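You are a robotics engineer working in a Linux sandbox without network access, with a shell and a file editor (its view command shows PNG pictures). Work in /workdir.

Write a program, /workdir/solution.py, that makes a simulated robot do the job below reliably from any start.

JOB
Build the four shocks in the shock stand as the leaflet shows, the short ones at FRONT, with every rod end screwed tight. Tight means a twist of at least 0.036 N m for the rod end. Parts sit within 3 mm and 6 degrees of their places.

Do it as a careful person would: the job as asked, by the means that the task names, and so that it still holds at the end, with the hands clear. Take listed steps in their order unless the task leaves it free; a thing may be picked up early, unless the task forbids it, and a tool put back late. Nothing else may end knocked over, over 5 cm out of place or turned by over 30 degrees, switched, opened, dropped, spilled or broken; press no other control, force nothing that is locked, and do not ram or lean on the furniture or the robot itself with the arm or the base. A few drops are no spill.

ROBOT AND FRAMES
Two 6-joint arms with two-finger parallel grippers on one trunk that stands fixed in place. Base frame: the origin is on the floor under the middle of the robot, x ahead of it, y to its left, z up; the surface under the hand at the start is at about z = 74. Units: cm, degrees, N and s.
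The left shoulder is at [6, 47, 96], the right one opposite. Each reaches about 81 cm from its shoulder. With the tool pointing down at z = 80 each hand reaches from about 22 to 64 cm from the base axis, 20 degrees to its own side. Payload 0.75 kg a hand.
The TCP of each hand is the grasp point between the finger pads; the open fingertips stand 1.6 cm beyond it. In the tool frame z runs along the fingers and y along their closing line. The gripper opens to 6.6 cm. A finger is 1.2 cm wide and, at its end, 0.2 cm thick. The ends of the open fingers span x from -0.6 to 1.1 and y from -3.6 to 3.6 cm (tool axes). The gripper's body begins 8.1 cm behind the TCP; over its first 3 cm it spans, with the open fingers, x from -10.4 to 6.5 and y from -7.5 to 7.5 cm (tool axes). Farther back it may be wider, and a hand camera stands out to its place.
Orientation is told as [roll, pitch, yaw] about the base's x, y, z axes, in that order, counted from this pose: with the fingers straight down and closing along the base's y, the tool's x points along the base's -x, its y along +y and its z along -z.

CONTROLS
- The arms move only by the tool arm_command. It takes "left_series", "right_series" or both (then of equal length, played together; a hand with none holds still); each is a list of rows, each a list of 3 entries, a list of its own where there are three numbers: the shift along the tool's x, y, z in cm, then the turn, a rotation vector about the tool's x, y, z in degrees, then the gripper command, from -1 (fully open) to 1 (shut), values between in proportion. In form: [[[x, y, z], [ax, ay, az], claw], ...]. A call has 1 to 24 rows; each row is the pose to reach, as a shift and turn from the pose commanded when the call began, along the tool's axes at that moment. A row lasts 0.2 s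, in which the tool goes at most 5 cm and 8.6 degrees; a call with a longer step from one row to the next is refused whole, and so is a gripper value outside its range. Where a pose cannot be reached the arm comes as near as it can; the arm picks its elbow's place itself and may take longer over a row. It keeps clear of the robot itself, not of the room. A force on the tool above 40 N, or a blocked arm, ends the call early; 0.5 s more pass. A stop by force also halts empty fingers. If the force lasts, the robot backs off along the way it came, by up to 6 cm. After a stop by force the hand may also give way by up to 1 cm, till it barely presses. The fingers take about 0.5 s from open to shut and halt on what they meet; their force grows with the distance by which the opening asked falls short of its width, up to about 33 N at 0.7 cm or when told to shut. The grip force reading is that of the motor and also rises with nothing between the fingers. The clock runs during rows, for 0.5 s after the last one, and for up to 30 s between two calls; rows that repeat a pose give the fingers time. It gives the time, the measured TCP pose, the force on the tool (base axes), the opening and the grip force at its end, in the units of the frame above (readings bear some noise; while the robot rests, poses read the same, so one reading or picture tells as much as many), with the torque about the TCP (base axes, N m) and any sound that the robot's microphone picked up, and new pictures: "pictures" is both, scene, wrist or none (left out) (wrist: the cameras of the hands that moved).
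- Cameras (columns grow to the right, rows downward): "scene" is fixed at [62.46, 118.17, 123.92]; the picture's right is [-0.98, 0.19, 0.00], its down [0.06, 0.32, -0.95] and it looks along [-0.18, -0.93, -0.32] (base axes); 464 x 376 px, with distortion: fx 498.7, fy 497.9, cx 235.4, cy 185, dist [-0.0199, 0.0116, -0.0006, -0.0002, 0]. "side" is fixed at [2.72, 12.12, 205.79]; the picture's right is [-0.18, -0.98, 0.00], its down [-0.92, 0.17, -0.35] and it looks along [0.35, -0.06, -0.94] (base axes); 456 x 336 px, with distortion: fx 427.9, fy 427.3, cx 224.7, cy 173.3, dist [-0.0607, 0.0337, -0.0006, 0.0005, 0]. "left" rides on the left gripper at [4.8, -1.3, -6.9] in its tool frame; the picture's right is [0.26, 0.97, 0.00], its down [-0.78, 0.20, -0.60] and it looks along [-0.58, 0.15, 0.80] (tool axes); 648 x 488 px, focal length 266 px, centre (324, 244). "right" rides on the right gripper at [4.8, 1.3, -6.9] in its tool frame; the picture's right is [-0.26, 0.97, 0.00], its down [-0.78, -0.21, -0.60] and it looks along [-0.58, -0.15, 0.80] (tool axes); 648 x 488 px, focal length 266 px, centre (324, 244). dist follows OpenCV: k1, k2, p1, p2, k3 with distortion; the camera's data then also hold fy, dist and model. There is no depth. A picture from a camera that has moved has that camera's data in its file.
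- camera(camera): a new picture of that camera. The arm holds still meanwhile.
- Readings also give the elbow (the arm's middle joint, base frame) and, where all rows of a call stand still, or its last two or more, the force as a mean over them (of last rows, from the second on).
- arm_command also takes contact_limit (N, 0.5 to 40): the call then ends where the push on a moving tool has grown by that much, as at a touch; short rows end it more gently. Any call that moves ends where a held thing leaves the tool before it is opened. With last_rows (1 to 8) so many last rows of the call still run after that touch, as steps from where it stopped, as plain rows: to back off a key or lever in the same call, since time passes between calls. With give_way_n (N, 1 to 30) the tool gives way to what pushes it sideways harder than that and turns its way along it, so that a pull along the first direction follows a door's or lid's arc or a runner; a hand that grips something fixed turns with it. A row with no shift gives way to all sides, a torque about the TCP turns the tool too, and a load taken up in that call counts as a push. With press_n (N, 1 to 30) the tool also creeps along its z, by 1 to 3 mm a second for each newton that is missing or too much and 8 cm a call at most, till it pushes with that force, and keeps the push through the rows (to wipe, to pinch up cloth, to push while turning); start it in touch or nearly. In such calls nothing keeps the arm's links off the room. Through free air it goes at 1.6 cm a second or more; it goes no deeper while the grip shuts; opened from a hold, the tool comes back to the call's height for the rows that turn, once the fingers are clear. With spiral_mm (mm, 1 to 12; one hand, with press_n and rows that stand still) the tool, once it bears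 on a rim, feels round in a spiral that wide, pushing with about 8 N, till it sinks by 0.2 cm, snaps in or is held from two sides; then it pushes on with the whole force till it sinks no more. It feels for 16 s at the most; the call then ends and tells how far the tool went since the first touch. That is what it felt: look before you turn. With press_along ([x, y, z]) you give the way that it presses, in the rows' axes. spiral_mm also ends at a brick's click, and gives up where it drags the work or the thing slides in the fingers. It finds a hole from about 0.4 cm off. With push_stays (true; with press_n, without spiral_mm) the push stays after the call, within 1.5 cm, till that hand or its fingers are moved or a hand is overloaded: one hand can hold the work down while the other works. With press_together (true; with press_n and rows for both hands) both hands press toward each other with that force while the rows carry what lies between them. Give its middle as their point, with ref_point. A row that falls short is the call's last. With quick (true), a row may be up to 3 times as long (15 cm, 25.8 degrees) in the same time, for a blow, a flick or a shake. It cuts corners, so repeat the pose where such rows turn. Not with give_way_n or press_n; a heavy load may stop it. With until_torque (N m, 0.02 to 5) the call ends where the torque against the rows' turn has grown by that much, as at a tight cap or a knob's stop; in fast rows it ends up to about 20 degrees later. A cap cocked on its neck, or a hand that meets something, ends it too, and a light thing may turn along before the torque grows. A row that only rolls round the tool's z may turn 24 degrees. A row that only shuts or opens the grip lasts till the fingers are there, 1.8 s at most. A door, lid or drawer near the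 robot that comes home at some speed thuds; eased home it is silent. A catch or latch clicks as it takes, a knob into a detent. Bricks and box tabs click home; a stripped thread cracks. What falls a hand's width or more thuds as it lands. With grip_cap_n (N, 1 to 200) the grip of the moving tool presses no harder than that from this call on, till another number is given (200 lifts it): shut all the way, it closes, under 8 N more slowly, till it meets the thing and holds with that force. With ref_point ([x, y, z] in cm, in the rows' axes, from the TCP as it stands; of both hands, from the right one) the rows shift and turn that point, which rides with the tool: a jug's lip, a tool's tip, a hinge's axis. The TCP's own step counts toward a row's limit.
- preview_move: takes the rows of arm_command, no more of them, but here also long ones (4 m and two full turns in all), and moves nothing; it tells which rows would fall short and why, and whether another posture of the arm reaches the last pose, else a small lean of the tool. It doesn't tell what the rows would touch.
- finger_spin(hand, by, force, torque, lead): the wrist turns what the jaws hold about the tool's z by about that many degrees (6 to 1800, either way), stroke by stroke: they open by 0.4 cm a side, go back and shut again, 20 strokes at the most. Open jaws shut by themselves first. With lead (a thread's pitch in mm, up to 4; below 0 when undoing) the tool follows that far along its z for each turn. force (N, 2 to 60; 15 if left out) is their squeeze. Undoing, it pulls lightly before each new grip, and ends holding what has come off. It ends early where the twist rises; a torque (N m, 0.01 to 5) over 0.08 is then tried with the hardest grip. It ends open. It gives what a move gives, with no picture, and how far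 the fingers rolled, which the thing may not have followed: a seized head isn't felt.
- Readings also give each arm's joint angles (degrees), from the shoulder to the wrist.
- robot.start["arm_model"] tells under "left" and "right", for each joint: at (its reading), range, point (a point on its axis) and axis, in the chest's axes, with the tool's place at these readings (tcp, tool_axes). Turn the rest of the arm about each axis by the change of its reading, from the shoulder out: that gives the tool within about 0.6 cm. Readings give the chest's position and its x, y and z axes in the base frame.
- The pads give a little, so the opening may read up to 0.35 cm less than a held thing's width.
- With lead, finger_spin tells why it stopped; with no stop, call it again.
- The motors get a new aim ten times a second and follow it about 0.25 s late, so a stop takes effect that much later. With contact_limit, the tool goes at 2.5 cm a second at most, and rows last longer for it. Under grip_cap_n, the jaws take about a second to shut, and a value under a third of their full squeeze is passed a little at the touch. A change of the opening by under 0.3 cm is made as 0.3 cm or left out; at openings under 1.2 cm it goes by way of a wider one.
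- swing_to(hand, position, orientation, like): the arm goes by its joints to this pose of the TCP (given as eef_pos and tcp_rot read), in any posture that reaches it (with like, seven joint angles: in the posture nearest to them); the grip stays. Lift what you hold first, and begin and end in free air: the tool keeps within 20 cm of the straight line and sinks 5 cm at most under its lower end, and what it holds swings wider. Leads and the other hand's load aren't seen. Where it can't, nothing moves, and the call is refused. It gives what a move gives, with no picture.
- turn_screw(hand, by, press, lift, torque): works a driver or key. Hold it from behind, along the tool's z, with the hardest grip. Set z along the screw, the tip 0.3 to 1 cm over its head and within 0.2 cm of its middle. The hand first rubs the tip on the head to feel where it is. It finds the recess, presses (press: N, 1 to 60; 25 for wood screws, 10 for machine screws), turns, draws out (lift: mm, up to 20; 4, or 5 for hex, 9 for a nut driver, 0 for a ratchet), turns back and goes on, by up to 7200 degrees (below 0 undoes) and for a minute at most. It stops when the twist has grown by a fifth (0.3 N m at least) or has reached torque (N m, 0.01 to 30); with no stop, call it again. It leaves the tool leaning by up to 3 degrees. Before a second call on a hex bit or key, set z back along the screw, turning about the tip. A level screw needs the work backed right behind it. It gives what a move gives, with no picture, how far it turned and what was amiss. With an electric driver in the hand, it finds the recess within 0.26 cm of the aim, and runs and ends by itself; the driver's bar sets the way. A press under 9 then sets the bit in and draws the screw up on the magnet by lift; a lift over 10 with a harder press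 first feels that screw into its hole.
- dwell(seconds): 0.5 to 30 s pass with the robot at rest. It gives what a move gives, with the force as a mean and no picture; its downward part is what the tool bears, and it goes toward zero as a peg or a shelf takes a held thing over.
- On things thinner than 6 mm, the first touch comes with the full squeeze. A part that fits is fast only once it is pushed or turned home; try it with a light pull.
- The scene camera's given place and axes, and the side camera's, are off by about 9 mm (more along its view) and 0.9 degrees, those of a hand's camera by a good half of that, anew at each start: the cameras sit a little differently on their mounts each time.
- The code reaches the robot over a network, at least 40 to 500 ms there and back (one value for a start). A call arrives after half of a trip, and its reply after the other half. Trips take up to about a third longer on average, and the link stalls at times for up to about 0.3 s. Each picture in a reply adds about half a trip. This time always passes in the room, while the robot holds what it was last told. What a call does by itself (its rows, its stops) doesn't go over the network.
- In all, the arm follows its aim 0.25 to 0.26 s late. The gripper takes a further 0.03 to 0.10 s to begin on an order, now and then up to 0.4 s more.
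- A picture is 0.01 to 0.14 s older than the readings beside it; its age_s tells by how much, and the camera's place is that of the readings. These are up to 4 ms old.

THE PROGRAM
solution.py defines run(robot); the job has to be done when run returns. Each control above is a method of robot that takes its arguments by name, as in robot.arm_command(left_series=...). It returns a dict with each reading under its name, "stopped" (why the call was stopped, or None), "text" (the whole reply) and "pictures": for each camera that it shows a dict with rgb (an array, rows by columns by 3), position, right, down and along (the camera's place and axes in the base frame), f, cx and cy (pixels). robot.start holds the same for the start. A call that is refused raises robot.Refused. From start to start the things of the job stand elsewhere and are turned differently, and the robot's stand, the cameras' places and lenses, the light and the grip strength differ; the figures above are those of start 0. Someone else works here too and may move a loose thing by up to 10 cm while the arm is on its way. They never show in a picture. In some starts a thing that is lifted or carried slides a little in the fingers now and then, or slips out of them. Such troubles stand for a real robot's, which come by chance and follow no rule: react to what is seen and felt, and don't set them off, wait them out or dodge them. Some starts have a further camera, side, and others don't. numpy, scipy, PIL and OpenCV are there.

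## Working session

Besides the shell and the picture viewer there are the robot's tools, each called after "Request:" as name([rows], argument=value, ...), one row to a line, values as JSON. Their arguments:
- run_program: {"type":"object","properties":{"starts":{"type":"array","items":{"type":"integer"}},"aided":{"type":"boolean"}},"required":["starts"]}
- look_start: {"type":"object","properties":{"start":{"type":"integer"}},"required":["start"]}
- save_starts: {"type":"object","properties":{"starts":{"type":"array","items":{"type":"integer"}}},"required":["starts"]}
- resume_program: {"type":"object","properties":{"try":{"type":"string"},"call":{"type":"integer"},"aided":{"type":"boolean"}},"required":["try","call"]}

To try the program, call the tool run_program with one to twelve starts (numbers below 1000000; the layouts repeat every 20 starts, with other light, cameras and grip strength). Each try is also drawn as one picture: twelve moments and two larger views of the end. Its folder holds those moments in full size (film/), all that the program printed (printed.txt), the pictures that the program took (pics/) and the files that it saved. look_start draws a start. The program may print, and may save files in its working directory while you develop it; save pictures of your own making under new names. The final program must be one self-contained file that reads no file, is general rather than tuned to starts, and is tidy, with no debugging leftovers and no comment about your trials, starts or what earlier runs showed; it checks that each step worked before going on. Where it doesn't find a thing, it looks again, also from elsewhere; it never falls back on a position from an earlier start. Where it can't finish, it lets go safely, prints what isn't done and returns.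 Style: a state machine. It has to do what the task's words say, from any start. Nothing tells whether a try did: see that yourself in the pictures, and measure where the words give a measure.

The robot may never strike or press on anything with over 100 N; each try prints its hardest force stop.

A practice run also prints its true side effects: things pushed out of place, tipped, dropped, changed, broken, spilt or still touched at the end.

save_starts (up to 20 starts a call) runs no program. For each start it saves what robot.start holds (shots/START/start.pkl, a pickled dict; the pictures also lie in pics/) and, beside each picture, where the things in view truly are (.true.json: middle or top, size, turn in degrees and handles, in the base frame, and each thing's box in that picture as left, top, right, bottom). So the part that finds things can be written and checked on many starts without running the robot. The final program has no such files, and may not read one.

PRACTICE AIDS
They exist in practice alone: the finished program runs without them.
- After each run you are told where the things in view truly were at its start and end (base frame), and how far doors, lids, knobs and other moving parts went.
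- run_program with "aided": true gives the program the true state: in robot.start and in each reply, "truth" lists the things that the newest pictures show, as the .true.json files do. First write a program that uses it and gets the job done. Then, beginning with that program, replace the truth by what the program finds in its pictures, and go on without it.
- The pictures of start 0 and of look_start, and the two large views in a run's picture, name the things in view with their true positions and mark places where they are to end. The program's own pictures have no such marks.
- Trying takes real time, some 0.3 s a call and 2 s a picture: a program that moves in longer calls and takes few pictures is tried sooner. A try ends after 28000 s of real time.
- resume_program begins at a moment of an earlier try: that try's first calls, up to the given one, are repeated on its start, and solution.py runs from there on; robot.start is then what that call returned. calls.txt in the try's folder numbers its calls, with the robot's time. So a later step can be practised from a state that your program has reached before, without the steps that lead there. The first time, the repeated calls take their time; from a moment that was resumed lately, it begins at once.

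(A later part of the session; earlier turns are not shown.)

```bash
cd /workdir && cat src/70_job.py
```

```text
# ---------------------------------------------------------------------------------------------------------------------
# The job
# ---------------------------------------------------------------------------------------------------------------------

# Where to look for the stand, in the base frame, with y toward the hand's own side.
STAND_SEARCH = [(45, 10), (45, -10), (45, 30), (32, 10), (58, 15)]
# Looks over the bench: x, y toward the hand's own side, lean, heading off the arm's plane, roll.
SURVEY = [(-2, 0, 10, 0, 0), (-10, 6, 0, 0, 50), (2, 2, 35, -25, 0), (-12, 8, 15, 0, -60), (-2, 8, 30, 30, 20),
          (-12, 20, 10, 0, 110), (-16, 24, 0, 0, 0), (-12, 36, 5, 0, 40), (2, 24, 10, 0, 0), (6, 34, 15, 0, -30)]
SEARCH_GRID = [(x, y) for x in (-24, -8, 8) for y in (-46, -28, -9, 9, 28, 46)]
# Offsets in x, y and yaw for one try after another at getting a part in.
SEEK = [(0, 0, 0), (0, 0, 0), (0.08, 0, 8), (-0.08, 0, -8), (0, 0.08, -14), (0, -0.08, 14), (0.1, 0.08, -4),
        (-0.1, -0.08, 4), (-0.1, 0.08, 20), (0.1, -0.08, -20)]
SEAT_TORQUE = 0.16
THREAD_PITCH, THREAD_TURNS = 0.07, 8.0
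LIGHT_GRIP = 0.75
SLOT_PLAY = 7.5
MOST_SETBACKS = 40


class Job:
    """The state machine: each state is a method that returns the next state, or None at the end."""

    def __init__(self, robot):
        self.robot = robot
        self.hands = [Hand(robot, "left"), Hand(robot, "right")]
        self.world, self.steps = World(), leaflet_steps()
        self.filled, self.tight = {}, set()
        self.turns, self.tighten_tries = dict.fromkeys(self.steps[-1], 0.0), dict.fromkeys(self.steps[-1], 0)
        self.route = self.strokes = self.yaw = self.level = self.missed_at = None
        self.outlooks, self.searches, self.tries, self.setbacks = [], 0, 0, 0

    def run(self, state):
        while state:
            try:
                patience = MOST_SETBACKS + 8 * any(hand.load for hand in self.hands)
                state = self.finish() if self.setbacks > patience else state()
            except (Trouble, self.robot.Refused) as trouble:
                self.setback(trouble)
                state = self.recover

    def setback(self, reason):
        print("Setback:", reason)
        self.setbacks += 1

    def slack_rod_ends(self):
        """The seats whose rod ends are on and still worth turning."""
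        return [seat for seat, tries in self.tighten_tries.items() if seat in self.filled and seat not in self.tight and tries < 4]

    # Moving and looking

    def planner(self):
        return Planner(self.world, self.hands)

    def other(self, hand):
        return self.hands[hand is self.hands[0]]

    def travel(self, hand, goal, *later):
        """Take a hand to a pose. The other hand is parked if it is in the way there or at the later poses."""
        other, planner = self.other(hand), self.planner()
        hand.regain_aim()
        crowded = min(planner.room(hand, pose, FULL_OPENING, other.solids(), 50.0, True) for pose in (goal, *later)) < 2.5
        path = None if crowded and not other.load else planner.path(hand, goal, other.solids())
        if path is None and not other.parked and not other.load:
            self.park(other)
            path = planner.path(hand, goal, other.solids())
        if path is None:
            raise Trouble("the %s hand has no free way" % hand.side)
        hand.follow_joints(path)

    def park(self, hand):
        if not hand.parked:
            hand.regain_aim()
            path = self.planner().path(hand, hand.calibration.tool(PARKED), self.other(hand).solids())
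            if path is None:
                raise Trouble("the %s hand has no free way back" % hand.side)
            hand.follow_joints(path)
            hand.parked = True

    def look(self, hand):
        other = self.other(hand)
        picture = self.robot.camera(camera=hand.side)["pictures"][hand.side]
        view = View(hand, picture, other.gripper.solids(round(other.opening, 1)).placed(other.pose()))
        view.locate(sum((h.load.kind.solids.placed(h.pose() @ h.held) for h in self.hands if h.load), self.world.parts()))
        return view

    @staticmethod
    def outlook(hand, x, y, lean, heading=0.0, roll=0.0, distance=30.0, lowest=95.0, z=76.0):
        """A high pose from which a hand sees a place, leaning as little more than asked as reach allows; or None."""
        target = np.array([x, y, z])
        for more in range(0, 50, 4):
            R = tool_axes(hand.azimuth(target) + heading, lean + more) @ rot_z(roll)
            short = lowest - hand.looking(target, R, distance).p[2]
            pose = hand.looking(target, R, distance + 1.3 * max(short, 0.0))
            if hand.slack(pose) > 0:
                return pose
        return None

    # States

    def find_stand(self):
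        """Fix the bench frame; until then the hands only move high above the table."""
        self.world.loose = [Part(LONG_DAMPER, Pose(hole, np.eye(3))) for hole in RACK_HOLES]
        for hand, side in zip(self.hands[::-1], (-1, 1)):
            other = self.other(hand)
            other.regain_aim()
            other.follow_joints(other.joint_path(other.q, PARKED))
            other.parked = True
            for target in [None] + STAND_SEARCH:
                pose = target and self.outlook(hand, target[0], side * target[1], 15, 20 * side, distance=36, lowest=99)
                if pose:
                    hand.regain_aim()
                    hand.follow_joints(hand.joint_path(hand.q, hand.joints(pose)))
                if self._makes_out_stand(hand):
                    other.calibration.guess_bench(*hand.calibration.stand())
                    return self.survey
        self.setback("the shock stand was not found")
        return None

    def _makes_out_stand(self, hand):
        picture = self.robot.camera(camera=hand.side)["pictures"][hand.side]
        rough = View(hand, picture).rough_stand()
        for flip in (0, 180) if rough else ():
            hand.calibration.guess_bench(rough[0], rough[1] + flip)
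            if View(hand, picture).locate(self.world.parts()):
                return True
        hand.calibration.guess_bench(np.zeros(2), 0.0)
        return False

    def survey(self):
        """Each hand looks over its half of the bench, which also calibrates its arm."""
        views = []
        for hand in sorted(self.hands, key=lambda hand: hand.parked):
            self.park(self.other(hand))
            side = np.sign(hand.calibration.shoulder()[1])
            for x, y, lean, heading, roll in SURVEY:
                pose = self.outlook(hand, x, side * y, lean, side * heading, side * roll)
                if pose:
                    self.travel(hand, pose)
                    views.append(self.look(hand))
        views = [view for view in views if view.located or view.locate(self.world.parts())]
        if any(sum(view.hand is hand for view in views) < 3 for hand in self.hands):
            raise Trouble("a camera has made out too little of the bench")
        self.world.take_in_survey(views)
        return self.choose

    def choose(self):
        """The next part of the leaflet's first unfinished step."""
        if self.slack_rod_ends():
            return self.run_down
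        for step in self.steps:
            seats = [seat for seat in step if seat not in self.filled]
            if seats:
                self.route, self.yaw, self.tries = self.planner().next_route(seats), None, 0
                return self.approach if self.route else self.search
        return self.finish

    def search(self):
        """Take another look, first where a part went missing, then all over the table."""
        if not self.outlooks:
            self.searches += 1
            if self.searches > 3:
                return self.finish
            near = [] if self.missed_at is None else [tuple(self.missed_at[:2])] * 2
            grid = sorted(SEARCH_GRID, key=lambda xy: norm(np.subtract(xy, near[0] if near else 0)))
            self.outlooks = [(xy, 70 * ((self.searches + k) % 3 - 1)) for k, xy in enumerate(near + grid)]
        xy, roll = self.outlooks.pop(0)
        hand = min(self.hands, key=lambda hand: norm(hand.calibration.shoulder()[:2] - xy))
        planner = self.planner()
        for pose in (self.outlook(hand, *xy, 5, roll=roll, distance=25, lowest=92), self.outlook(hand, *xy, 5)):
            if pose and planner.room(hand, pose, FULL_OPENING, planner.obstacles(), 0.0) > 1.5:
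                hand.want_opening(FULL_OPENING)
                self.travel(hand, pose)
                self.world.take_in(self.look(hand))
                break
        return self.choose

    def approach(self):
        """Hover by the part and see exactly where it is now."""
        route = self.route
        hand, part, planned = route.hand, route.part, route.pose
        hand.want_opening(route.opening)
        self.travel(hand, backed_off(planned), planned)
        view = self.look(hand)
        self.world.take_in(view)
        if part not in self.world.loose or not self.world.examine(part, view):
            self.setback("a %s is not where it was" % part.kind.name)
            part.failures += 1
            self.missed_at = part.middle()
            return self.choose
        _, route.pose, route.opening = self.planner().pick(hand, part, route.grip, heading_of(planned))
        if route.pose is None:
            self.setback("a %s cannot be taken as planned" % part.kind.name)
            return self.choose
        change = route.pose.minus(planned)
        if norm(change[:3]) < 2.5 and norm(change[3:]) < 25:
            return self.pick
        self.setbacks += 0.2
        return self.approach

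    def pick(self):
        route = self.route
        hand, part = route.hand, route.part
        point, above = route.grip.tool.into(UP * route.grip.tip), route.pose.shifted(0.9 * UP)
        hand.want_opening(route.opening)
        hand.follow(hand.pose().line_to(route.pose.shifted(3.2 * UP), 1.5) + route.pose.shifted(3.2 * UP).line_to(above, 0.8))
        hand.settle(above, point, sideways=0.1, upright=0.3, tries=3)
        hand.settle(route.pose, point, sideways=0.15, upright=0.1, tries=3)
        hand.set_opening(0.0)
        held = hand.pose().inverse() @ min(part.frames(), key=lambda frame: frame.R[:, 2] @ route.pose.R[:, 2])
        held.p[1] -= held.out_of(UP * route.grip.tip)[1]
        if not self._grips(hand):
            self.setback("the fingers missed a %s" % part.kind.name)
            part.failures += 1
            hand.mishaps.append(route.pose)
            self._let_go(hand, route.opening, 4.0)
            return self.choose
        self.world.loose.remove(part)
        hand.load, hand.held = part, held
        self.outlooks, self.searches = [], 0
        hand.straight(hand.pose().shifted(3.0 * UP), 0.8)
        return self.carry

    def _grips(self, hand):
        width = self.route.grip.width
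        return (0.7 * width - 0.15 if width > 2 else 0.12) < hand.opening < max(width, 1.1) + 0.3

    def _let_go(self, hand, opening, rise):
        hand.load = None
        hand.set_opening(opening)
        hand.straight(self.planner().raised(hand, hand.pose(), hand.pose().p[2] + rise), 1.0)

    def carry(self):
        """Bring the part over its seat, and see with both cameras how it sits in the fingers."""
        route = self.route
        hand, seat, observer = route.hand, route.seat, self.other(route.hand)
        for look in range(4):
            planner, there = self.planner(), look + self.tries > 0
            choices = [seat.yaws] if seat.yaws and there else [[self.yaw], None] if there else [None]
            plans = [planner.place(hand, hand.load, hand.held, route.grip.width, seat, yaws) for yaws in choices]
            if plans[-1][0] >= NO_WAY:
                return self.put_aside
            _, self.yaw, self.level = next(plan for plan in plans if plan[0] < NO_WAY)
            hover, low = (seat.at(z, self.yaw) @ seat.tool(hand.held) for z in (seat.clear, self.level))
            change = hover.minus(hand.pose())
            if look and norm(change[:3]) < 1.2 and norm(change[3:]) < 7:
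                break
            if there and norm(change[3:]) < 60:
                hand.straight(hover, 1.0)
            else:
                self.travel(hand, hover, low)
            if seat.lying:
                return self.insert if self._grips(hand) else self.lose
            views, path = [self.look(hand)], planner.watch(observer, hand, low, seat)
            if path:
                observer.want_opening(FULL_OPENING)
                observer.regain_aim()
                observer.follow_joints(path)
            if path is not None:
                views.append(self.look(observer))
            if not self._grips(hand):
                return self.lose
            if not self._measure_load(hand, views) and seat.name:
                self.setback("a %s sits badly in the fingers" % seat.kind.name)
                return self.put_aside
        return self.insert

    def _measure_load(self, hand, views):
        tool = hand.pose()
        part = seen_in_hand(hand.load.kind, tool, hand.held, views, self.world.cover())
        if part and part.kind in DAMPERS and len(views) > 1:
            spins = np.arange(0, 180, 3)
            part.pose = Pose(part.pose.p, part.pose.R @ rot_z(bearing(part.pose.R.T @ tool.R[:, 1]) - 90))
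            self.route.misfits = self.route.misfits * 0.7 + eye_misfits(part, views[1], spins)
            part.pose = Pose(part.pose.p, part.pose.R @ rot_z(spins[self.route.misfits.argmin()]))
        if part:
            hand.held = tool.inverse() @ part.pose
        return part

    def insert(self):
        """Lower the part in short pushes for as long as the readings show it going in."""
        hand, seat = self.route.hand, self.route.seat
        dx, dy, spin = SEEK[self.tries]
        tool, foot = seat.tool(hand.held), hand.held.p

        def at(z):
            return seat.at(z, self.yaw + spin * bool(seat.yaws)).shifted([dx, dy, 0]) @ tool

        def height():
            return hand.pose().out_of(foot)[2]

        above = at(seat.entry + 0.45)
        if norm(above.minus(hand.pose()) * [1, 1, 1, 0.3, 0.3, 0.3]) > 1.3:
            hand.straight(above, 0.8)
        hand.settle(above, foot, sideways=seat.play, upright=0.25)
        z, before = seat.entry, np.inf
        while z < before - 0.25 and (z > self.level + 0.2 or before == np.inf):
            hand.creep(at(max(z - 1.3, self.level - seat.push)), foot, rows=4)
            z, before = height(), z
        if z < self.level + seat.leeway and (seat not in self.turns or self._has_caught(hand, seat, z)):
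            return self.release
        self.tries += 1
        hand.straight(at(seat.clear), 0.8)
        if self.tries < len(SEEK):
            return self.carry
        self.setback("a %s will not go in" % seat.kind.name)
        return self.put_aside

    def _has_caught(self, hand, seat, z):
        """Whether a rod end, pushed down to z, has taken hold of its rod: then a light pull lifts the whole shock."""
        observer, pressed, lift = self.other(hand), hand.pose(), 0.0
        before = self.look(observer)
        for pull in (0.6, 0.75, 0.9, 1.1):
            if lift < 0.35:
                hand.creep(pressed.shifted(pull * UP), hand.held.p, rows=2)
                lift = hand.pose().p[2] - pressed.p[2]
        rise = self.world.rise_on(seat, before, self.look(observer))
        if z > self.level + 0.08 if rise is None else rise < lift / 3:
            return False
        hand.creep(pressed.shifted(-0.3 * UP), hand.held.p, rows=3)
        return True

    def release(self):
        hand, seat = self.route.hand, self.route.seat
        tip = hand.pose().out_of(PAD)[:, 2].min()
        self._let_go(hand, self.route.grip.width + 1.0, max(2.5, seat.clear - tip))
        return self.check

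    def _inspect(self, hand, seat, yaws, highest):
        """The part on a seat, as the pictures have it. Unless it is plainly low enough, look from more sides."""
        views = [self.look(looker) for looker in self.hands if not looker.parked]
        for heading in (0, 35, -35, None):
            seen = self.world.seen_on(seat, yaws, views)
            if heading is None or seen.support > 0.45 and seen.pose.p[2] < highest:
                return seen
            pose = self.outlook(hand, *seat.xy, 30, heading, distance=20, lowest=92, z=seat.seated + seat.kind.height / 2)
            if pose:
                hand.want_opening(FULL_OPENING)
                self.travel(hand, pose)
                views.append(self.look(hand))

    def check(self):
        """See whether the part sits where it should."""
        hand, seat, part = self.route.hand, self.route.seat, self.route.part
        highest = seat.seated + (0.75 if seat.kind is ROD_END else 0.3)
        seen = self._inspect(hand, seat, [self.yaw], highest)
        if seen.support < 0.3:
            self.setback("a %s did not stay in its place" % seat.kind.name)
            self.missed_at = seen.middle()
        elif seat.name and seen.pose.p[2] < highest:
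            part.pose = seat.at(seat.seated, self.yaw)
            self.world.mounted.append(part)
            self.filled[seat] = part
            print("In place:", seat.name)
        else:
            if seat.name:
                self.setback("a %s sits too high" % seat.kind.name)
            part.pose, part.support = seen.pose, 2.0
            part.spread = IN_HOLE if seat.kind in DAMPERS and not seat.lying else RESTING
            part.failures += 0.3
            self.world.loose.append(part)
        return self.choose

    def put_aside(self):
        """Stand the part somewhere free, to be taken again with another grip."""
        route, planner = self.route, self.planner()
        hand = route.hand
        route.part.failures += 1
        self.setbacks += 0.5
        rests = [rest for rest in planner.rests(hand.load) if norm(rest.xy - route.seat.xy) > 0.1]
        for rest in sorted(rests, key=lambda rest: norm(rest.xy - hand.pose().p[:2])):
            if planner.place(hand, hand.load, hand.held, route.grip.width, rest)[1] is not None:
                route.seat, route.stops, self.tries = rest, 0, 0
                return self.carry
        raise Trouble("there is no place to put a %s down" % hand.load.kind.name)

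    def lose(self):
        """A part has slipped out. Over its seat it may have dropped into place; elsewhere it has to be found again."""
        hand, part = self.route.hand, self._load_as_held()
        self.setback("a %s slipped from the fingers" % part.kind.name)
        self.missed_at = part.middle()
        if self.yaw is not None and self.route.seat.is_under(part):
            return self.release
        hand.load = None
        hand.set_opening(FULL_OPENING / 2)
        return self.search

    def _load_as_held(self):
        hand = self.route.hand
        return Part(hand.load.kind, hand.pose() @ hand.held)

    def run_down(self):
        """Spin a rod end down its thread in brisk strokes, with a grip so light that it slips at the thread's end."""
        seat = self.slack_rod_ends()[0]
        self.tighten_tries[seat] += 1
        strokes = self.strokes = self.planner().strokes(self.filled[seat], seat)
        hand, first, last = strokes.hand, strokes.first, strokes.last
        hand.want_opening(SWING_OPENING)
        self.travel(hand, strokes.at(first, 3.5), *[strokes.at(heading) for heading in np.linspace(first, last, 5)])
        hand.straight(strokes.at(first), 0.8)
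        poses, openings = [], []
        while self.turns[seat] < THREAD_TURNS:
            rise = THREAD_PITCH * (THREAD_TURNS - self.turns[seat]) / 2
            for start, end, opening in ((first, last, LIGHT_GRIP), (last, first, SWING_OPENING)):
                swing = strokes.swing(start, end, strokes.step, rise)
                poses += swing + swing[-1:]
                openings += [opening] * (len(swing) + 1)
            self.turns[seat] += (first - last) / 360
        if poses:
            hand.follow(poses, openings=openings, quick=True)
        return self.tighten

    def tighten(self):
        """Turn on with a full grip. The rod end is tight once its eye stands still while the fingers twist on it."""
        strokes = self.strokes
        hand, seat, first = strokes.hand, strokes.seat, strokes.first
        eye, twist, turned = None, 0.0, 0.0
        while turned < THREAD_TURNS:
            hand.settle(strokes.at(first), strokes.point, sideways=0.2, upright=0.3, tries=2)
            strokes.eye = self.world.eye_on(seat, self.look(hand))
            if strokes.eye is None:
                break
            if eye is None or abs(wrap(strokes.eye - eye, 180)) > 9:
                eye, twist = strokes.eye, 0.0
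            if abs(wrap(twist, 180)) > 27:
                return self.centre
            hand.want_opening(0.0)
            hand.follow(strokes.swing(first, strokes.last, 7.6), until_torque=SEAT_TORQUE)
            advance = wrap(first - heading_of(hand.pose()) - 150) + 150
            twist, turned = twist + advance, turned + max(advance / 360, 0.15)
            hand.want_opening(SWING_OPENING)
            hand.follow(strokes.swing(first - advance, first, strokes.step), quick=True)
        self._let_go(hand, SWING_OPENING + 0.6, 3.5)
        seen = self._inspect(hand, seat, EYE_YAWS, seat.seated + 0.1)
        if seen.support < 0.3:
            self.world.mounted.remove(self.filled.pop(seat))
            self.missed_at, self.turns[seat] = seen.middle(), 0.0
        self.setback(seat.name + (" does not get tight" if seat in self.filled else " has come off"))
        return self.choose

    def centre(self):
        """The twist has turned the damper to one side of its slot. Take the rod end by its shank, make sure of that
        with a light turn, and turn it back."""
        strokes = self.strokes
        hand, seat, eye = strokes.hand, strokes.seat, strokes.eye
        low = min(np.arange(strokes.first - 10, strokes.last, -5), key=lambda heading: abs(wrap(heading + 5 - eye, 180)))
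        hand.follow(strokes.swing(strokes.first, low + 10, strokes.step), quick=True)
        for start, end, opening in ((low + 10, low, LIGHT_GRIP), (low, low + SLOT_PLAY, 0.0)):
            hand.settle(strokes.at(start), strokes.point, sideways=0.15, upright=0.3, tries=3)
            hand.want_opening(opening)
            hand.follow(strokes.swing(start, end, 3.0))
            hand.set_opening(SWING_OPENING)
        self._let_go(hand, SWING_OPENING + 0.6, 3.5)
        if self._inspect(hand, seat, EYE_YAWS, seat.seated + 0.1).pose.p[2] < seat.seated + 0.1:
            self.tight.add(seat)
            print("Tight:", seat.name)
        else:
            self.setback(seat.name + " is stuck too high")
        return self.choose

    def recover(self):
        """After a stop or a refusal, go on with what a hand still holds, or else lift the hands clear."""
        route = self.route
        if route and route.hand.load:
            part, self.tries = self._load_as_held(), 0
            route.stops += 1
            if not self._grips(route.hand):
                return self.lose
            if route.seat in self.turns and route.seat.is_under(part) and part.pose.p[2] < route.seat.entry + 0.1:
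                # A rod end that may have caught its rod must not be pulled away.
                return self.release
            return self.carry if route.stops % 3 else self.put_aside
        for hand in self.hands:
            if not hand.parked and hand.pose().p[2] < 92:
                self._let_go(hand, min(hand.opening + 1.0, FULL_OPENING), 4.0)
        return self.choose if self.world.views else self.survey

    def _set_down(self, hand):
        """Lower a load until it is about to touch something, and let it go."""
        planner, pose = self.planner(), hand.pose()
        while planner.room(hand, pose.shifted(-0.3 * UP), hand.opening, planner.obstacles(hand.load), 0.0, True) > 0:
            pose = pose.shifted(-0.3 * UP)
        hand.straight(pose, 0.8)
        self._let_go(hand, hand.opening + 1.0, 4.0)

    def finish(self):
        for hand in sorted(self.hands, key=lambda hand: not hand.load):
            try:
                if hand.load:
                    self._set_down(hand)
                self.park(hand)
            except (Trouble, self.robot.Refused) as trouble:
                print("The %s hand stays where it is: %s" % (hand.side, trouble))
        undone = [seat.name + " is not in place" for step in self.steps for seat in step if seat not in self.filled]
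        undone += [seat.name + " is not tight" for seat in self.steps[-1] if seat in self.filled and seat not in self.tight]
        print("Not done: " + "; ".join(undone) if undone else "All four shocks are built and their rod ends are tight.")


def run(robot):
    job = Job(robot)
    job.run(job.find_stand)
```

```bash
cd /workdir && cat src/40_parts.py src/50_world.py
```

```text
# ---------------------------------------------------------------------------------------------------------------------
# The parts, and their poses from their outlines in pictures
# ---------------------------------------------------------------------------------------------------------------------

# How much a colour looks like each paint; it drops by more than 1 from a part to what lies behind it.
PAINTS = {
    "red": lambda r, g, b: np.clip(np.minimum(r - g, r - 2 * g + b), 0, 70) / 14,
    "blue": lambda r, g, b: np.minimum(b - 1.15 * np.maximum(r, g), 60) / 12,
    "yellow": lambda r, g, b: np.minimum(g - 1.25 * b, 70) / 11,
    "white": lambda r, g, b: (b - 1.5 * np.clip(r - b - 10, 0, 50)) / 16,
    "black": lambda r, g, b: -np.minimum(np.maximum(np.maximum(r, g), b), 130) / 14,
}
# A patch of paint rises by so much over its surroundings within so many pixels, or it reaches a sure level.
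PATCHES = {"red": (2.0, 81, 9.0), "blue": (1.8, 9, 1.5), "yellow": (1.8, 9, 4.0), "white": (3.0, 81, 99.0),
           "black": (4.0, 81, -3.0)}
# How far a pose may be off in x, y, z and in its turn about them.
RESTING = np.array([0.5, 0.5, 0.005, 0.1, 0.1, 20.0])
LEANING = np.array([0.3, 0.3, 0.2, 8.0, 8.0, 20.0])
FALLEN = np.array([0.7, 0.7, 0.04, 3.0, 3.0, 20.0])
IN_HOLE = np.array([0.1, 0.1, 0.02, 2.0, 2.0, 0.1])
ON_SEAT = np.array([0.1, 0.1, 0.3, 1.5, 1.5, 12.0])
IN_HAND = np.array([0.3, 0.2, 0.3, 1.0, 3.0, 1.0])


def eye(z, radius, thickness):
    """A ring eye that stands in a part's xz plane."""
    return lathe([(-thickness / 2, radius), (thickness / 2, radius)])[:, [0, 2, 1]] + [0, 0, z]


class Kind:
    """A part's shape about its z axis, from its foot up, as convex pieces with their paints."""

    def __init__(self, name, paint, pieces, bulk, pitch=0.0):
        self.name, self.paint, self.pieces, self.bulk, self.pitch = name, paint, pieces, bulk, pitch
        self.points = lathe([(z, radius) for low, high, radius in bulk for z in (low, high)], 12)
        self.height = self.points[:, 2].max()
        self.middle = UP * self.height / 2
        self.solids = Solids([prism(*section) for section in bulk])
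        self.radius = max(radius for _, _, radius in bulk)


def damper(name, paint, shoulder, tip):
    return Kind(name, paint, [(eye(0.63, 0.58, 0.6), "black"), (lathe([(1.3, 1.19), (2.3, 1.19)]), paint),
                              (lathe([(2.3, 0.98), (shoulder - 0.55, 0.98), (shoulder, 0.6)]), paint),
                              (lathe([(shoulder, 0.19), (tip, 0.19)], 12), None)],
                [(0, 1.3, 0.65), (1.3, 2.3, 1.19), (2.3, shoulder, 0.98), (shoulder, tip, 0.2)])


def spring(name, paint, length):
    return Kind(name, paint, [(lathe([(0, 1.28), (length, 1.28)]), paint)], [(0, length, 1.28)], pitch=0.85)


SHORT_DAMPER, LONG_DAMPER = damper("short damper", None, 6.65, 10.35), damper("long damper", "yellow", 7.8, 11.9)
COLLAR = Kind("collar", "red", [(lathe([(0, 1.45), (0.8, 1.45)]), "red")], [(0, 0.8, 1.45)])
SHORT_SPRING, LONG_SPRING = spring("short spring", "blue", 6.0), spring("long spring", "yellow", 7.6)
CUP = Kind("cup", "white", [(lathe([(0, 1.0), (0.4, 1.35), (0.9, 1.35)]), "white")], [(0, 0.4, 1.0), (0.4, 0.9, 1.35)])
HELD_CUP = Kind("held cup", None, [(lathe([(0, 1.0), (0.38, 1.0)], 36), None),
                                   (lathe([(0.38, 1.37), (0.83, 1.37), (0.9, 1.3)], 36), None)], CUP.bulk)
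ROD_END = Kind("rod end", "black", [(lathe([(0, 0.55), (1.0, 0.55)]), "black"), (eye(2.0, 0.6, 0.62), "black"),
                                    (box((-0.35, -0.31, 1.0), (0.35, 0.31, 2.0)), "black")], [(0, 2.6, 0.6)])
DAMPERS, SPRINGS = (SHORT_DAMPER, LONG_DAMPER), (SHORT_SPRING, LONG_SPRING)
KINDS = DAMPERS + (COLLAR,) + SPRINGS + (CUP, ROD_END)
EYE_YAWS = range(0, 180, 30)


class Part:
    """A part of some kind at a pose in the bench frame."""

    def __init__(self, kind, pose, spread=RESTING):
        self.kind, self.pose, self.spread = kind, pose, spread
        self.support, self.failures = 0.0, 0

    def doubt(self):
        """A cost of choosing this part next."""
        return 25.0 * max(0.0, 1.0 - self.support) + 3.0 * self.failures

    def middle(self):
        return self.pose.out_of(self.kind.middle)

    def tilt(self):
        return between(self.pose.R[:, 2], UP)

    def frames(self):
        """The poses that it may be said to have: either end of a lying spring or collar can become its top."""
        if self.kind in SPRINGS + (COLLAR,) and self.tilt() > 60:
            return [self.pose, self.pose @ Pose(2 * self.kind.middle, rot_y(180))]
        return [self.pose]

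    def solids(self):
        return self.kind.solids.placed(self.pose)

    def silhouette(self, view):
        return cv2.convexHull(view.project(self.pose.out_of(self.kind.points)).astype(np.float32))

    def outline(self, view):
        """Points of the part on its outline in a picture, with their outward normals there and their piece."""
        found, hulls = [], []
        for n, (points, _) in enumerate(self.kind.pieces):
            if self.kind is CUP and self.tilt() < 15:
                # Of a level cup only the bright face has a sharp outline.
                points = points[points[:, 2] > 0.8]
            uv = view.project(self.pose.out_of(points))
            order = cv2.convexHull(uv.astype(np.float32), returnPoints=False)[:, 0]
            order = np.r_[order, order[0]]
            sides = np.diff(uv[order], axis=0)
            length = norm(sides, axis=1) + 1e-9
            normals = sides[:, ::-1] * [1, -1] / length[:, None]
            hulls.append((normals, (normals * uv[order[1:]]).sum(1)))
            run = np.r_[0, length.cumsum()]
            at = np.arange(0, run[-1], max(1.5, run[-1] / 70))
            k = np.searchsorted(run, at, "right") - 1
            t = ((at - run[k]) / length[k])[:, None]
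            found.append(np.c_[points[order[k]] * (1 - t) + points[order[k + 1]] * t, normals[k], np.full(len(k), n)])
        e = np.vstack(found)
        uv = view.project(self.pose.out_of(e[:, :3]))
        outer = np.all([((uv @ N.T - d).max(1) > 1.0) | (e[:, 5] == n) for n, (N, d) in enumerate(hulls)], 0)
        return e[outer, :3], e[outer, 3:5], e[outer, 5].astype(int)

    def _grain(self, view):
        """By how many pixels the outline may differ from the true one."""
        return max(1.0, (0.11 if self.kind.pitch else 0.06) * view.f / max(view.depth(self.middle()), 5.0))

    def _match(self, view, cover, reach):
        """Outline points with the edges found for them, how many were sought, and the share of the outline in view."""
        local, normal, piece = self.outline(view)
        reach = np.ceil(reach * self._grain(view))
        P = self.pose.out_of(local)
        seen = view.shows(P) & ~cover.hide(P, view.camera.p, 0.05).any(0)
        local, normal, piece, uv = local[seen], normal[seen], piece[seen], view.project(P[seen])
        found = np.zeros(len(uv), bool)
        for n in np.unique(piece):
            k, paint = piece == n, PAINTS.get(self.kind.pieces[n][1])
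            if self.kind.pitch:
                half = np.ceil(0.55 * self.kind.pitch * view.f / view.depth(self.middle()))
                colours = view.profiles(uv[k], normal[k], reach, np.arange(-half, half + 1))
                profile = np.take_along_axis(colours, paint(*colours.T).T.argmax(0)[None, ..., None], 0)[0]
            else:
                profile = view.profiles(uv[k], normal[k], reach, (-1, 0, 1)).mean(0)
            level = paint(*profile.T).T if paint else None
            strength = level[:, :-4] - level[:, 4:] if paint else norm(profile[:, :-4] - profile[:, 4:], axis=2) / 12
            offset, found[k] = strongest_edges(profile, strength, reach)
            uv[k] += offset[:, None] * normal[k]
        return local[found], uv[found], normal[found], len(found), seen.mean()

    def in_picture(self, view):
        middle = self.middle()
        return view.depth(middle) > 3 and (np.abs(view.project(middle) - view.centre) < view.centre + 40).all()

    def agreement(self, view, cover, tolerance=1.15):
        """The share of the outline that is in view, and the share of that on which the picture has its edge."""
        if not self.in_picture(view):
            return 0.0, 0.0
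        local, uv, normal, sought, seen = self._match(view, cover, 2)
        r = ((view.project(self.pose.out_of(local)) - uv) * normal).sum(1)
        hits = 1 / (1 + (r / tolerance / self._grain(view)) ** 4)
        return seen * min(1.0, sought / 15), float(hits.sum() / max(sought, 1))

    def borne_out(self, views, cover):
        """The share of its outline in some pictures on which they have an edge."""
        seen, share = np.array([self.agreement(view, cover) for view in views]).T
        return seen @ share / (seen.sum() + 0.1)

    def fit(self, views, cover, heading=0.0, reaches=(6, 3, 2)):
        """Move the pose to where the outline lies on the pictures' edges. The spread counts from the heading."""
        frame = np.kron(np.eye(2), rot_z(heading))
        expected, stiffness = self.pose, frame * self.spread ** -2.0 @ frame.T
        for reach in reaches:
            matches = [(view, *self._match(view, cover, reach)) for view in views if self.in_picture(view)]
            matches = [m[:4] for m in matches if len(m[1]) > max(4, 0.35 * m[4])]
            for width in reach / np.array([1.5, 2.0, 2.5]):
                H, g = stiffness.copy(), stiffness @ self.pose.minus(expected)
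                for view, local, uv, normal in matches:
                    P = self.pose.out_of(local)
                    r = ((view.project(P) - uv) * normal).sum(1) / self._grain(view)
                    pull = view.pull(P, normal, view.camera) / self._grain(view)
                    J = np.c_[pull, np.radians(np.cross(P - self.pose.p, pull))]
                    w = 1 / (1 + (r / width) ** 2) ** 2 / max(width, 1.0) ** 2
                    H += (J.T * w) @ J
                    g += (J.T * w) @ r
                self.pose = self.pose.nudged(-np.linalg.solve(H, g))


def centred_on_bore(cup, view):
    """A cup's pose, shifted at its height to where a picture has the dark bore in its face, if it has."""
    middle = cup.out_of(CUP.height * UP)
    centre = view.project(middle)
    spokes = view.project(cup.out_of(lathe([(CUP.height, 0.235)], 12))) - centre
    lengths = norm(spokes, axis=1, keepdims=True)
    steps = np.linspace(-0.5, 0.5, 61) * view.f / view.depth(middle)
    shifts = np.stack(np.meshgrid(steps, steps), -1).reshape(-1, 2)
    inner, outer = (np.log(view.sample(centre + shifts[:, None] + spokes * scale).sum(2) + 10)
                    for scale in (0.6, 1.2 + 1.5 / lengths))
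    rise = np.minimum(outer - inner, 0.25)
    contrast = rise.mean(1) + rise.min(1)
    top = (contrast > contrast.max() - 0.03) & (norm(shifts - shifts[contrast.argmax()], axis=1) < lengths.max())
    shift = view.at_height(centre + shifts[top].mean(0), middle[2]) - middle
    return cup.shifted(shift) if contrast.max() > 0.15 and norm(shift) < 0.7 else cup


def seen_in_hand(kind, tool, held, views, cover):
    """A held part as the pictures have it, or None. It may have slid in the fingers or swung about their closing line."""
    expected, heading = tool @ held, heading_of(tool)
    if kind is CUP:
        part = Part(HELD_CUP, centred_on_bore(expected, views[0]), IN_HAND * [1, 1, 0.4, 1, 1, 1])
        part.fit(views, cover, heading)
        return part if part.agreement(views[0], cover)[1] > 0.6 and part.tilt() < 7 else None
    trials = []
    for swing, sink in ((0, 0), (0, 0.8), (-12, 0), (12, 0), (0, 1.6), (-28, 0), (28, 0)):
        part = Part(kind, expected.turned_about(tool.out_of(UP), turn(swing * tool.R[:, 1])).shifted(-sink * UP), IN_HAND)
        part.fit(views, cover, heading)
        part.support = part.borne_out(views, cover) - 0.1 * bool(trials)
        trials.append(part)
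        if part.support > 0.6:
            break
    best = max(trials, key=lambda trial: trial.support)
    return best if best.support > 0.35 else None


def eye_misfits(part, view, spins):
    """For each spin of a damper about its axis, how little a picture looks like its black eye with the bright bush."""
    half = int(view.f / view.depth(part.pose.p)) + 2
    corner = np.rint(view.project(part.pose.out_of(0.63 * UP))).astype(int) - half
    level = view.sample(corner + np.stack(np.meshgrid(*[np.arange(2 * half)] * 2), -1)).max(2)

    def drawn(spin, *shapes):
        canvas, pose = np.full((8 * half, 8 * half), 255, np.uint8), part.pose @ Pose(0 * UP, rot_z(spin))
        for points, shade in shapes:
            pixels = (view.project(pose.out_of(points)) - corner + 0.375) * 32
            cv2.fillConvexPoly(canvas, cv2.convexHull(pixels.astype(np.int32)), shade, shift=3)
        return cv2.GaussianBlur(cv2.resize(canvas, level.shape, interpolation=cv2.INTER_AREA) / 255, (0, 0), 0.6)

    near = drawn(0, (lathe([(-0.1, 0.6), (0.2, 0.8), (1.3, 0.8)]), 0)) < 0.5
    near &= drawn(0, (lathe([(1.25, 1.25), (2.3, 1.25)]), 0)) > 0.95
    if near.sum() < 20:
        return np.zeros(len(spins))
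    bright, misfits = np.clip((level - np.percentile(level[near], 12)) / 45, 0, 1), []
    for spin in spins:
        face = [0, 0.3 * np.sign((part.pose.into(view.camera.p) @ rot_z(spin))[1]), 0]
        model = drawn(spin, (eye(0.63, 0.52, 0.57), 0), (eye(0.63, 0.33, 0.04) + face, 255), (eye(0.63, 0.2, 0.04) + face, 100))
        misfits.append(((np.minimum(1.5 * model, 1) - bright)[near] ** 2).mean())
    return np.array(misfits) / (min(misfits) + 0.05)


def attitudes(kind):
    """The ways in which a part may rest, each with its spread."""
    if kind in (COLLAR, CUP):
        return [(np.eye(3), RESTING)] + [(rot_z(yaw) @ rot_y(tilt), LEANING) for yaw in range(0, 360, 45) for tilt in (28, 55)]
    standing = EYE_YAWS if kind is ROD_END else [0] if kind in SPRINGS else []
    lying = range(0, 180 if kind in SPRINGS else 360, 12)
    return [(rot_z(yaw), RESTING) for yaw in standing] + [(rot_z(yaw) @ rot_y(90) @ rot_z(90), RESTING) for yaw in lying]


def overlap(a, b):
    """The share of two convex outlines' joint area that they have in common."""
    shared = cv2.intersectConvexConvex(a, b)[0]
    return shared / (cv2.contourArea(a) + cv2.contourArea(b) - shared + 1e-6)


def blobs(view, paint, known):
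    """Convex outlines of the patches of a paint that the mask of known things does not account for."""
    colours = cv2.GaussianBlur(view.rgb * view.gain, (0, 0), 0.7)
    level, (least, width, sure) = PAINTS[paint](*cv2.split(colours)), PATCHES[paint]
    rise = cv2.morphologyEx(level, cv2.MORPH_TOPHAT, np.ones((width, width), np.uint8))
    mask = (((rise > least) | (level > sure)) & ~known).astype(np.uint8)
    if width < 20:
        mask = cv2.morphologyEx(mask, cv2.MORPH_CLOSE, np.ones((width, width)))
    outlines = cv2.findContours(mask, cv2.RETR_EXTERNAL, cv2.CHAIN_APPROX_SIMPLE)[0]
    hulls = [cv2.convexHull(outline).astype(np.float32) for outline in outlines]
    return sorted((hull for hull in hulls if 40 < cv2.contourArea(hull) < 30000), key=cv2.contourArea)[-25:]


def guesses(kind, view, hull):
    """The few resting poses, upright and other, in which a part would cover about the same patch of the picture."""
    moments, upright, other = cv2.moments(hull), [], []
    centre = np.array([moments["m10"], moments["m01"]]) / moments["m00"]
    ground = view.at_height(centre, BOARD[1, 2] + kind.radius)
    size = kind.radius * (kind.height + kind.radius) * 2 * (view.f / view.depth(ground)) ** 2
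    if view.depth(ground) > 45 or np.abs(ground[:2]).max() > 60 or not 0.2 < moments["m00"] / size < 5:
        return []
    for R, spread in attitudes(kind):
        drop = ((kind.middle - kind.points) @ R[2]).max()
        for level in (TABLE_Z, BOARD[1, 2]):
            middle = view.at_height(centre, level + drop)
            inside = np.minimum(middle - BOARD[0], BOARD[1] - middle)[:2].min()
            if (level == TABLE_Z and abs(inside) < 2.5) if spread is LEANING else (inside < 0.3) == (level == TABLE_Z) or abs(inside) < 0.6:
                part = Part(kind, Pose(middle - R @ kind.middle, R), spread)
                (upright if R[2, 2] > 0.99 else other).append((overlap(part.silhouette(view), hull), part))
    return [part for group in (upright, other) for share, part in sorted(group, key=lambda g: -g[0])[:2] if share > 0.45]


def bars(view, known):
    """Where the picture, laid flat, has two long edges a damper's width apart: the best few places, with their yaw."""
    steps, free, peaks = np.arange(-22, 22, 0.2), np.where(known, 0, 1).astype(np.float32), []
    grid = np.stack(np.meshgrid(steps, steps, [0]), -1)[:, :, 0]
    for yaw in range(0, 180, 6):
        P = view.at_height(view.centre * [1, 0.6], BOARD[1, 2] + 1) + grid @ rot_z(-yaw)
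        pixels = view.project(P).astype(np.float32)
        colours = view.sample(pixels)
        seen = cv2.remap(free, pixels[..., 0], pixels[..., 1], cv2.INTER_NEAREST) * (P[..., 0] > BOARD[0, 0] - 6)
        change = np.clip(colours[2:] - colours[:-2], -25, 25) * (seen[2:] * seen[:-2])[..., None]
        edge = cv2.dilate(norm(cv2.blur(change, (22, 1)), axis=2), np.ones((2, 1)))
        bar = np.minimum(edge[:-11], edge[11:])
        i, j = np.unravel_index(bar.argmax(), bar.shape)
        peaks.append((bar[i, j], yaw, pixels[i + 6, j]))
    return [(pixel, yaw) for _, yaw, pixel in sorted(peaks, key=lambda peak: -peak[0])[:6]]


def fallen_guesses(view, pixel, yaw):
    """The poses in which a damper of a bar's colour, gold or silver, may lie there."""
    spot = view.at_height(pixel, BOARD[1, 2] + 1.0)
    body = spot + np.array(list(product(np.arange(-1.5, 1.6, 0.5), (-0.6, -0.3, 0, 0.3, 0.6), [0]))) @ rot_z(-yaw)
    red, _, blue = view.sample(view.project(body)[None])[0].T
    blueness = np.median(blue / (red + 1))
    kind = LONG_DAMPER if blueness < 0.45 else SHORT_DAMPER if blueness > 0.78 else None
    for way, behind in product((0, 180), (3.3, 4.2, 5.1)) if kind else ():
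        R = rot_z(yaw + way) @ rot_y(91)
        ground = BOARD[1, 2] if over_board(spot - 1.5 * R[:, 2]) else TABLE_Z
        yield Part(kind, Pose(view.at_height(pixel, ground + 1.15) - behind * R[:, 2], R), FALLEN)


# ---------------------------------------------------------------------------------------------------------------------
# What is where
# ---------------------------------------------------------------------------------------------------------------------

FLOOR = Solids([box(*BOARD), box((-90, -120, 70), (90, 120, TABLE_Z)), box((-90, -90, 70), (90, WALL_Y, 150))])
# The robot's own trunk, in the base frame.
TRUNK = Solids([np.array([[x, y, z] for x, z in ((-30, 70), (24, 70), (14, 97), (-30, 97)) for y in (-60, 60)], float)])
LEAFLET_WIDTH, LEAFLET_HEIGHT, LEAFLET_SLANT = 44.0, 23.0, 11.0


def tent(foot, low, high):
    """The standing leaflet, whose foot runs along the y axis of a pose."""
    section = ((0, 0), (LEAFLET_SLANT, LEAFLET_HEIGHT), (2.4 * LEAFLET_SLANT, 0))
    return Solids([foot.out_of([[x, y, z] for x, z in section for y in (low, high)])])


class World:
    """The loose parts, the mounted ones and the leaflet, kept up to date from the pictures."""

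    def __init__(self):
        self.loose, self.mounted, self.views = [], [], []
        self.leaflet = tent(Pose([13, 0, TABLE_Z], np.eye(3)), -40, 40)

    def parts(self, *but):
        return sum((part.solids() for part in self.loose + self.mounted if part not in but), Solids())

    def cover(self, *but):
        return STAND + self.parts(*but)

    def cover_of(self, seat, *but):
        """All that may hide the shock under a seat."""
        return self.cover(*but, *[part for part in self.mounted if seat.is_under(part)])

    def views_of(self, part, most=7):
        """The newest picture that has the part in it, and the nearest of the others."""
        middle = part.middle()
        views = [view for view in self.views if view.depth(middle) < 45 and view.shows(middle[None])[0]]
        return views[-1:] + sorted(views[:-1], key=lambda view: norm(view.camera.p - middle))[:most - 1]

    def take_in_survey(self, views):
        self.views, self.loose = views, []
        self._find_leaflet()
        for hole in RACK_HOLES:
            self.search_rack(hole)
        for view in views:
            self.search(view)
        for part in list(self.loose):
            votes = np.array([part.agreement(view, self.cover(part)) for view in self.views_of(part)] + [(0.5, 0.4)])
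            if np.average(votes[:, 1], weights=votes[:, 0]) < 0.45:
                self.loose.remove(part)

    def take_in(self, view):
        """Follow or drop the loose parts that a new picture should show, and add those that are new."""
        self.views.append(view)
        del self.views[24:-16]
        for part in [part for part in self.loose if part.in_picture(view) and view.depth(part.middle()) < 32]:
            cover = self.cover(part)
            seen, share = part.agreement(view, cover)
            if seen > 0.5 and share < 0.6:
                moved = Part(part.kind, part.pose, part.spread)
                moved.fit([view], cover)
                share = moved.agreement(view, cover)[1]
                if share > 0.6:
                    part.pose = moved.pose
                elif share < (0.35 if part.kind.paint else 0.25) and seen > 0.6:
                    self.loose.remove(part)
        self.search(view)
        for hole in RACK_HOLES:
            if self.cover().gap((hole + 4 * UP)[None]) > 0 and view.shows((hole + 4 * UP)[None])[0]:
                self.search_rack(hole, [view])
        missing = [kind for kind in DAMPERS if sum(part.kind is kind for part in self.loose + self.mounted) < 2]
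        if missing:
            self.search_fallen(view, missing)

    def examine(self, part, view):
        """Fit a part to a close picture and to the older ones that agree. Returns whether it is there."""
        cover = self.cover(part)
        views = [view] + [old for old in self.views_of(part, 4) if old is not view and part.agreement(old, cover)[1] > 0.6]
        spins = EYE_YAWS if part.kind is ROD_END else [0]
        trials = [Part(part.kind, Pose(part.pose.p, part.pose.R @ rot_z(spin)), part.spread) for spin in spins]
        for trial in trials:
            trial.fit(views, cover)
        part.pose = max(trials, key=lambda trial: trial.borne_out([view] * 2 + views, cover)).pose
        seen, share = part.agreement(view, cover)
        return seen > 0.15 and share > (0.5 if part.kind.paint else 0.42)

    def rise_on(self, seat, old, new):
        """By how much the shock under a seat has risen from one picture to the next; None if it is out of sight."""
        cover = self.cover_of(seat)
        facing = seat.at(0.0, bearing(new.camera.p[:2] - seat.xy))
        coils = lathe([(z, LONG_SPRING.radius) for z in np.arange(SPRING_FOOT, seat.seated - 0.4, 0.08)])
        P = facing.out_of(coils[coils[:, 0] > 0.3])
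        P = P[old.shows(P) & new.shows(P) & new.shows(P + UP) & ~cover.hide(P, new.camera.p, 0.2).any(0)]
        if len(P) < 80:
            return None
        colours = old.sample(old.project(P)[None])
        shifts = product(np.arange(-0.2, 0.21, 0.05), np.arange(-0.1, 1.01, 0.05))
        return min((np.abs(new.sample(new.project(P + facing.R @ [0, y, z])[None]) - colours).mean(), z) for y, z in shifts)[1]

    def seen_on(self, seat, yaws, views):
        """The part that best explains the pictures, at any height on a seat."""
        cover = self.cover(*[part for part in self.mounted if part.kind is seat.kind and seat.is_under(part)])
        heights = np.arange(seat.seated, seat.entry + 0.3, 0.5)
        trials = [Part(seat.kind, seat.at(z, yaw), ON_SEAT) for z in heights for yaw in yaws]
        for trial in trials:
            trial.fit(views, cover)
            trial.support = trial.borne_out(views, cover) - 0.03 * (trial.pose.p[2] - seat.seated)
        return max(trials, key=lambda trial: trial.support)

    def eye_on(self, seat, view):
        """How the eye of the rod end on a seat is turned, from a picture between the fingers; None if it is not there."""
        view.fingers[:] = False
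        seen = self.seen_on(seat, EYE_YAWS, [view])
        trials = [Part(ROD_END, Pose(seen.pose.p, rot_z(yaw)), ON_SEAT) for yaw in range(0, 180, 20)]
        for trial in trials:
            trial.fit([view], STAND, reaches=(4, 3, 2, 2, 1.5))
        best = max(trials, key=lambda trial: trial.agreement(view, STAND, 0.4)[1])
        return bearing(best.pose.R[:, 0]) if seen.support > 0.45 else None

    def search(self, view):
        """Try every patch of paint that is not well explained as a part; of rivals the better supported one stays."""
        verdicts = [(part, *part.agreement(view, self.cover(part))) for part in self.loose if part.kind not in DAMPERS]
        unsure = [part for part, seen, share in verdicts if seen > 0.3 and share < 0.75]
        known = view.fingers | view.mask_of(self.cover(*unsure), 0.15)
        for kind in KINDS[2:]:
            for hull in blobs(view, kind.paint, known):
                rivals = [part for part in unsure if part.kind.paint == kind.paint and part in self.loose
                          and overlap(part.silhouette(view), hull) > 0.3]
                cover = self.cover(*rivals)
                found = [part for part in guesses(kind, view, hull) if self._bears_out(part, view, cover)]
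                if found:
                    best = max(found, key=lambda part: part.support)
                    if all(self.weigh(part, cover) < best.support for part in rivals):
                        same = next((part for part in rivals if part.kind is kind), best)
                        same.pose, same.spread, same.support = best.pose, best.spread, best.support
                        self.loose = [part for part in self.loose if part not in rivals] + [same]

    def _bears_out(self, part, view, cover):
        if self.leaflet.hide(part.middle()[None], view.camera.p, -0.3).any():
            return False
        part.fit([view], cover)
        seen, share = part.agreement(view, cover)
        if seen < 0.45 or share < 0.5 or cover.gap(part.middle()[None]) < 0 or self.weigh(part, cover) < 0.35:
            return False
        return part.agreement(view, cover)[1] > 0.6 and (part.spread is RESTING or part.tilt() > 15)

    def weigh(self, part, cover, views=None):
        """Fit a part to its pictures; its support is about the number of those that bear it out."""
        views = views or self.views_of(part)
        part.fit(views, cover)
        votes = [seen * max(0.0, share - 0.4) / 0.6 for seen, share in (part.agreement(view, cover) for view in views)]
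        part.support = sum(votes) * (1.0 if part.tilt() < 5 else 0.85)
        return part.support

    def search_rack(self, hole, views=None):
        found = [Part(kind, Pose(hole, rot_z(90)), IN_HOLE) for kind in DAMPERS]
        best = max(found, key=lambda part: self.weigh(part, self.cover(), views) * (1.5 if part.kind.paint else 1.0))
        if best.support > (0.25 if views else 0.5):
            self.loose.append(best)

    def search_fallen(self, view, kinds):
        """Look for a damper of the given kinds that has fallen over."""
        cover = self.cover()
        trials = [part for bar in bars(view, view.fingers | view.mask_of(cover + self.leaflet, 0.1))
                  for part in fallen_guesses(view, *bar) if part.kind in kinds]
        for trial in trials:
            trial.fit([view], cover)
        best = max(trials, key=lambda part: part.borne_out([view], cover), default=None)
        if best and self._bears_out(best, view, cover):
            self.loose = [part for part in self.loose if part.support > 1 or best.solids().gap(part.middle()[None]) > 1]
            self.loose.append(best)

    def _find_leaflet(self):
        """Its foot is the line on the table behind which every picture is brighter."""
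        xs, ys = np.arange(10.5, 32, 0.25), np.arange(-45.0, 45.0)
        grid = np.stack(np.meshgrid(xs, ys, [TABLE_Z]), -1)[:, :, 0]
        votes, count = np.zeros(grid.shape[:2]), np.zeros(grid.shape[:2])
        for view in self.views:
            seen = (view.shows(grid.reshape(-1, 3)) & (view.depth(grid).ravel() < 50)).reshape(count.shape)
            level = np.log(view.sample(view.project(grid))[..., 0] + 10)
            both = seen[:, 2:] & seen[:, :-2]
            votes[:, 1:-1] += both * np.clip((level[:, 2:] - level[:, :-2] - 0.08) / 0.12, 0, 1)
            count[:, 1:-1] += both
        step = np.pad(votes / np.maximum(count, 1.5), ((0, 0), (1, 1)))
        lines = [(x, yaw) for x in xs for yaw in np.arange(-30, 30.1, 1.0)]
        columns = np.array([(x - xs[0] - ys * np.tan(np.radians(yaw))) / 0.25 + 1.5 for x, yaw in lines])
        along = step[np.arange(len(ys)), np.clip(columns, 0, len(xs) + 1).astype(int)]
        runs = cv2.blur(along ** 2, (int(LEAFLET_WIDTH) - 3, 1), borderType=cv2.BORDER_CONSTANT)
        best, middle = np.unravel_index(runs.argmax(), runs.shape)
        foot = ys[(along[best] > 0.5) & (np.abs(ys - ys[middle]) < LEAFLET_WIDTH / 2 + 2)]
        if len(foot) > 10:
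            x, yaw = lines[best]
            low, high = min(foot[0] - 1, foot[-1] - LEAFLET_WIDTH), max(foot[-1] + 1, foot[0] + LEAFLET_WIDTH)
            self.leaflet = tent(Pose([x - 0.15, 0, TABLE_Z], rot_z(yaw)), low, high)
```

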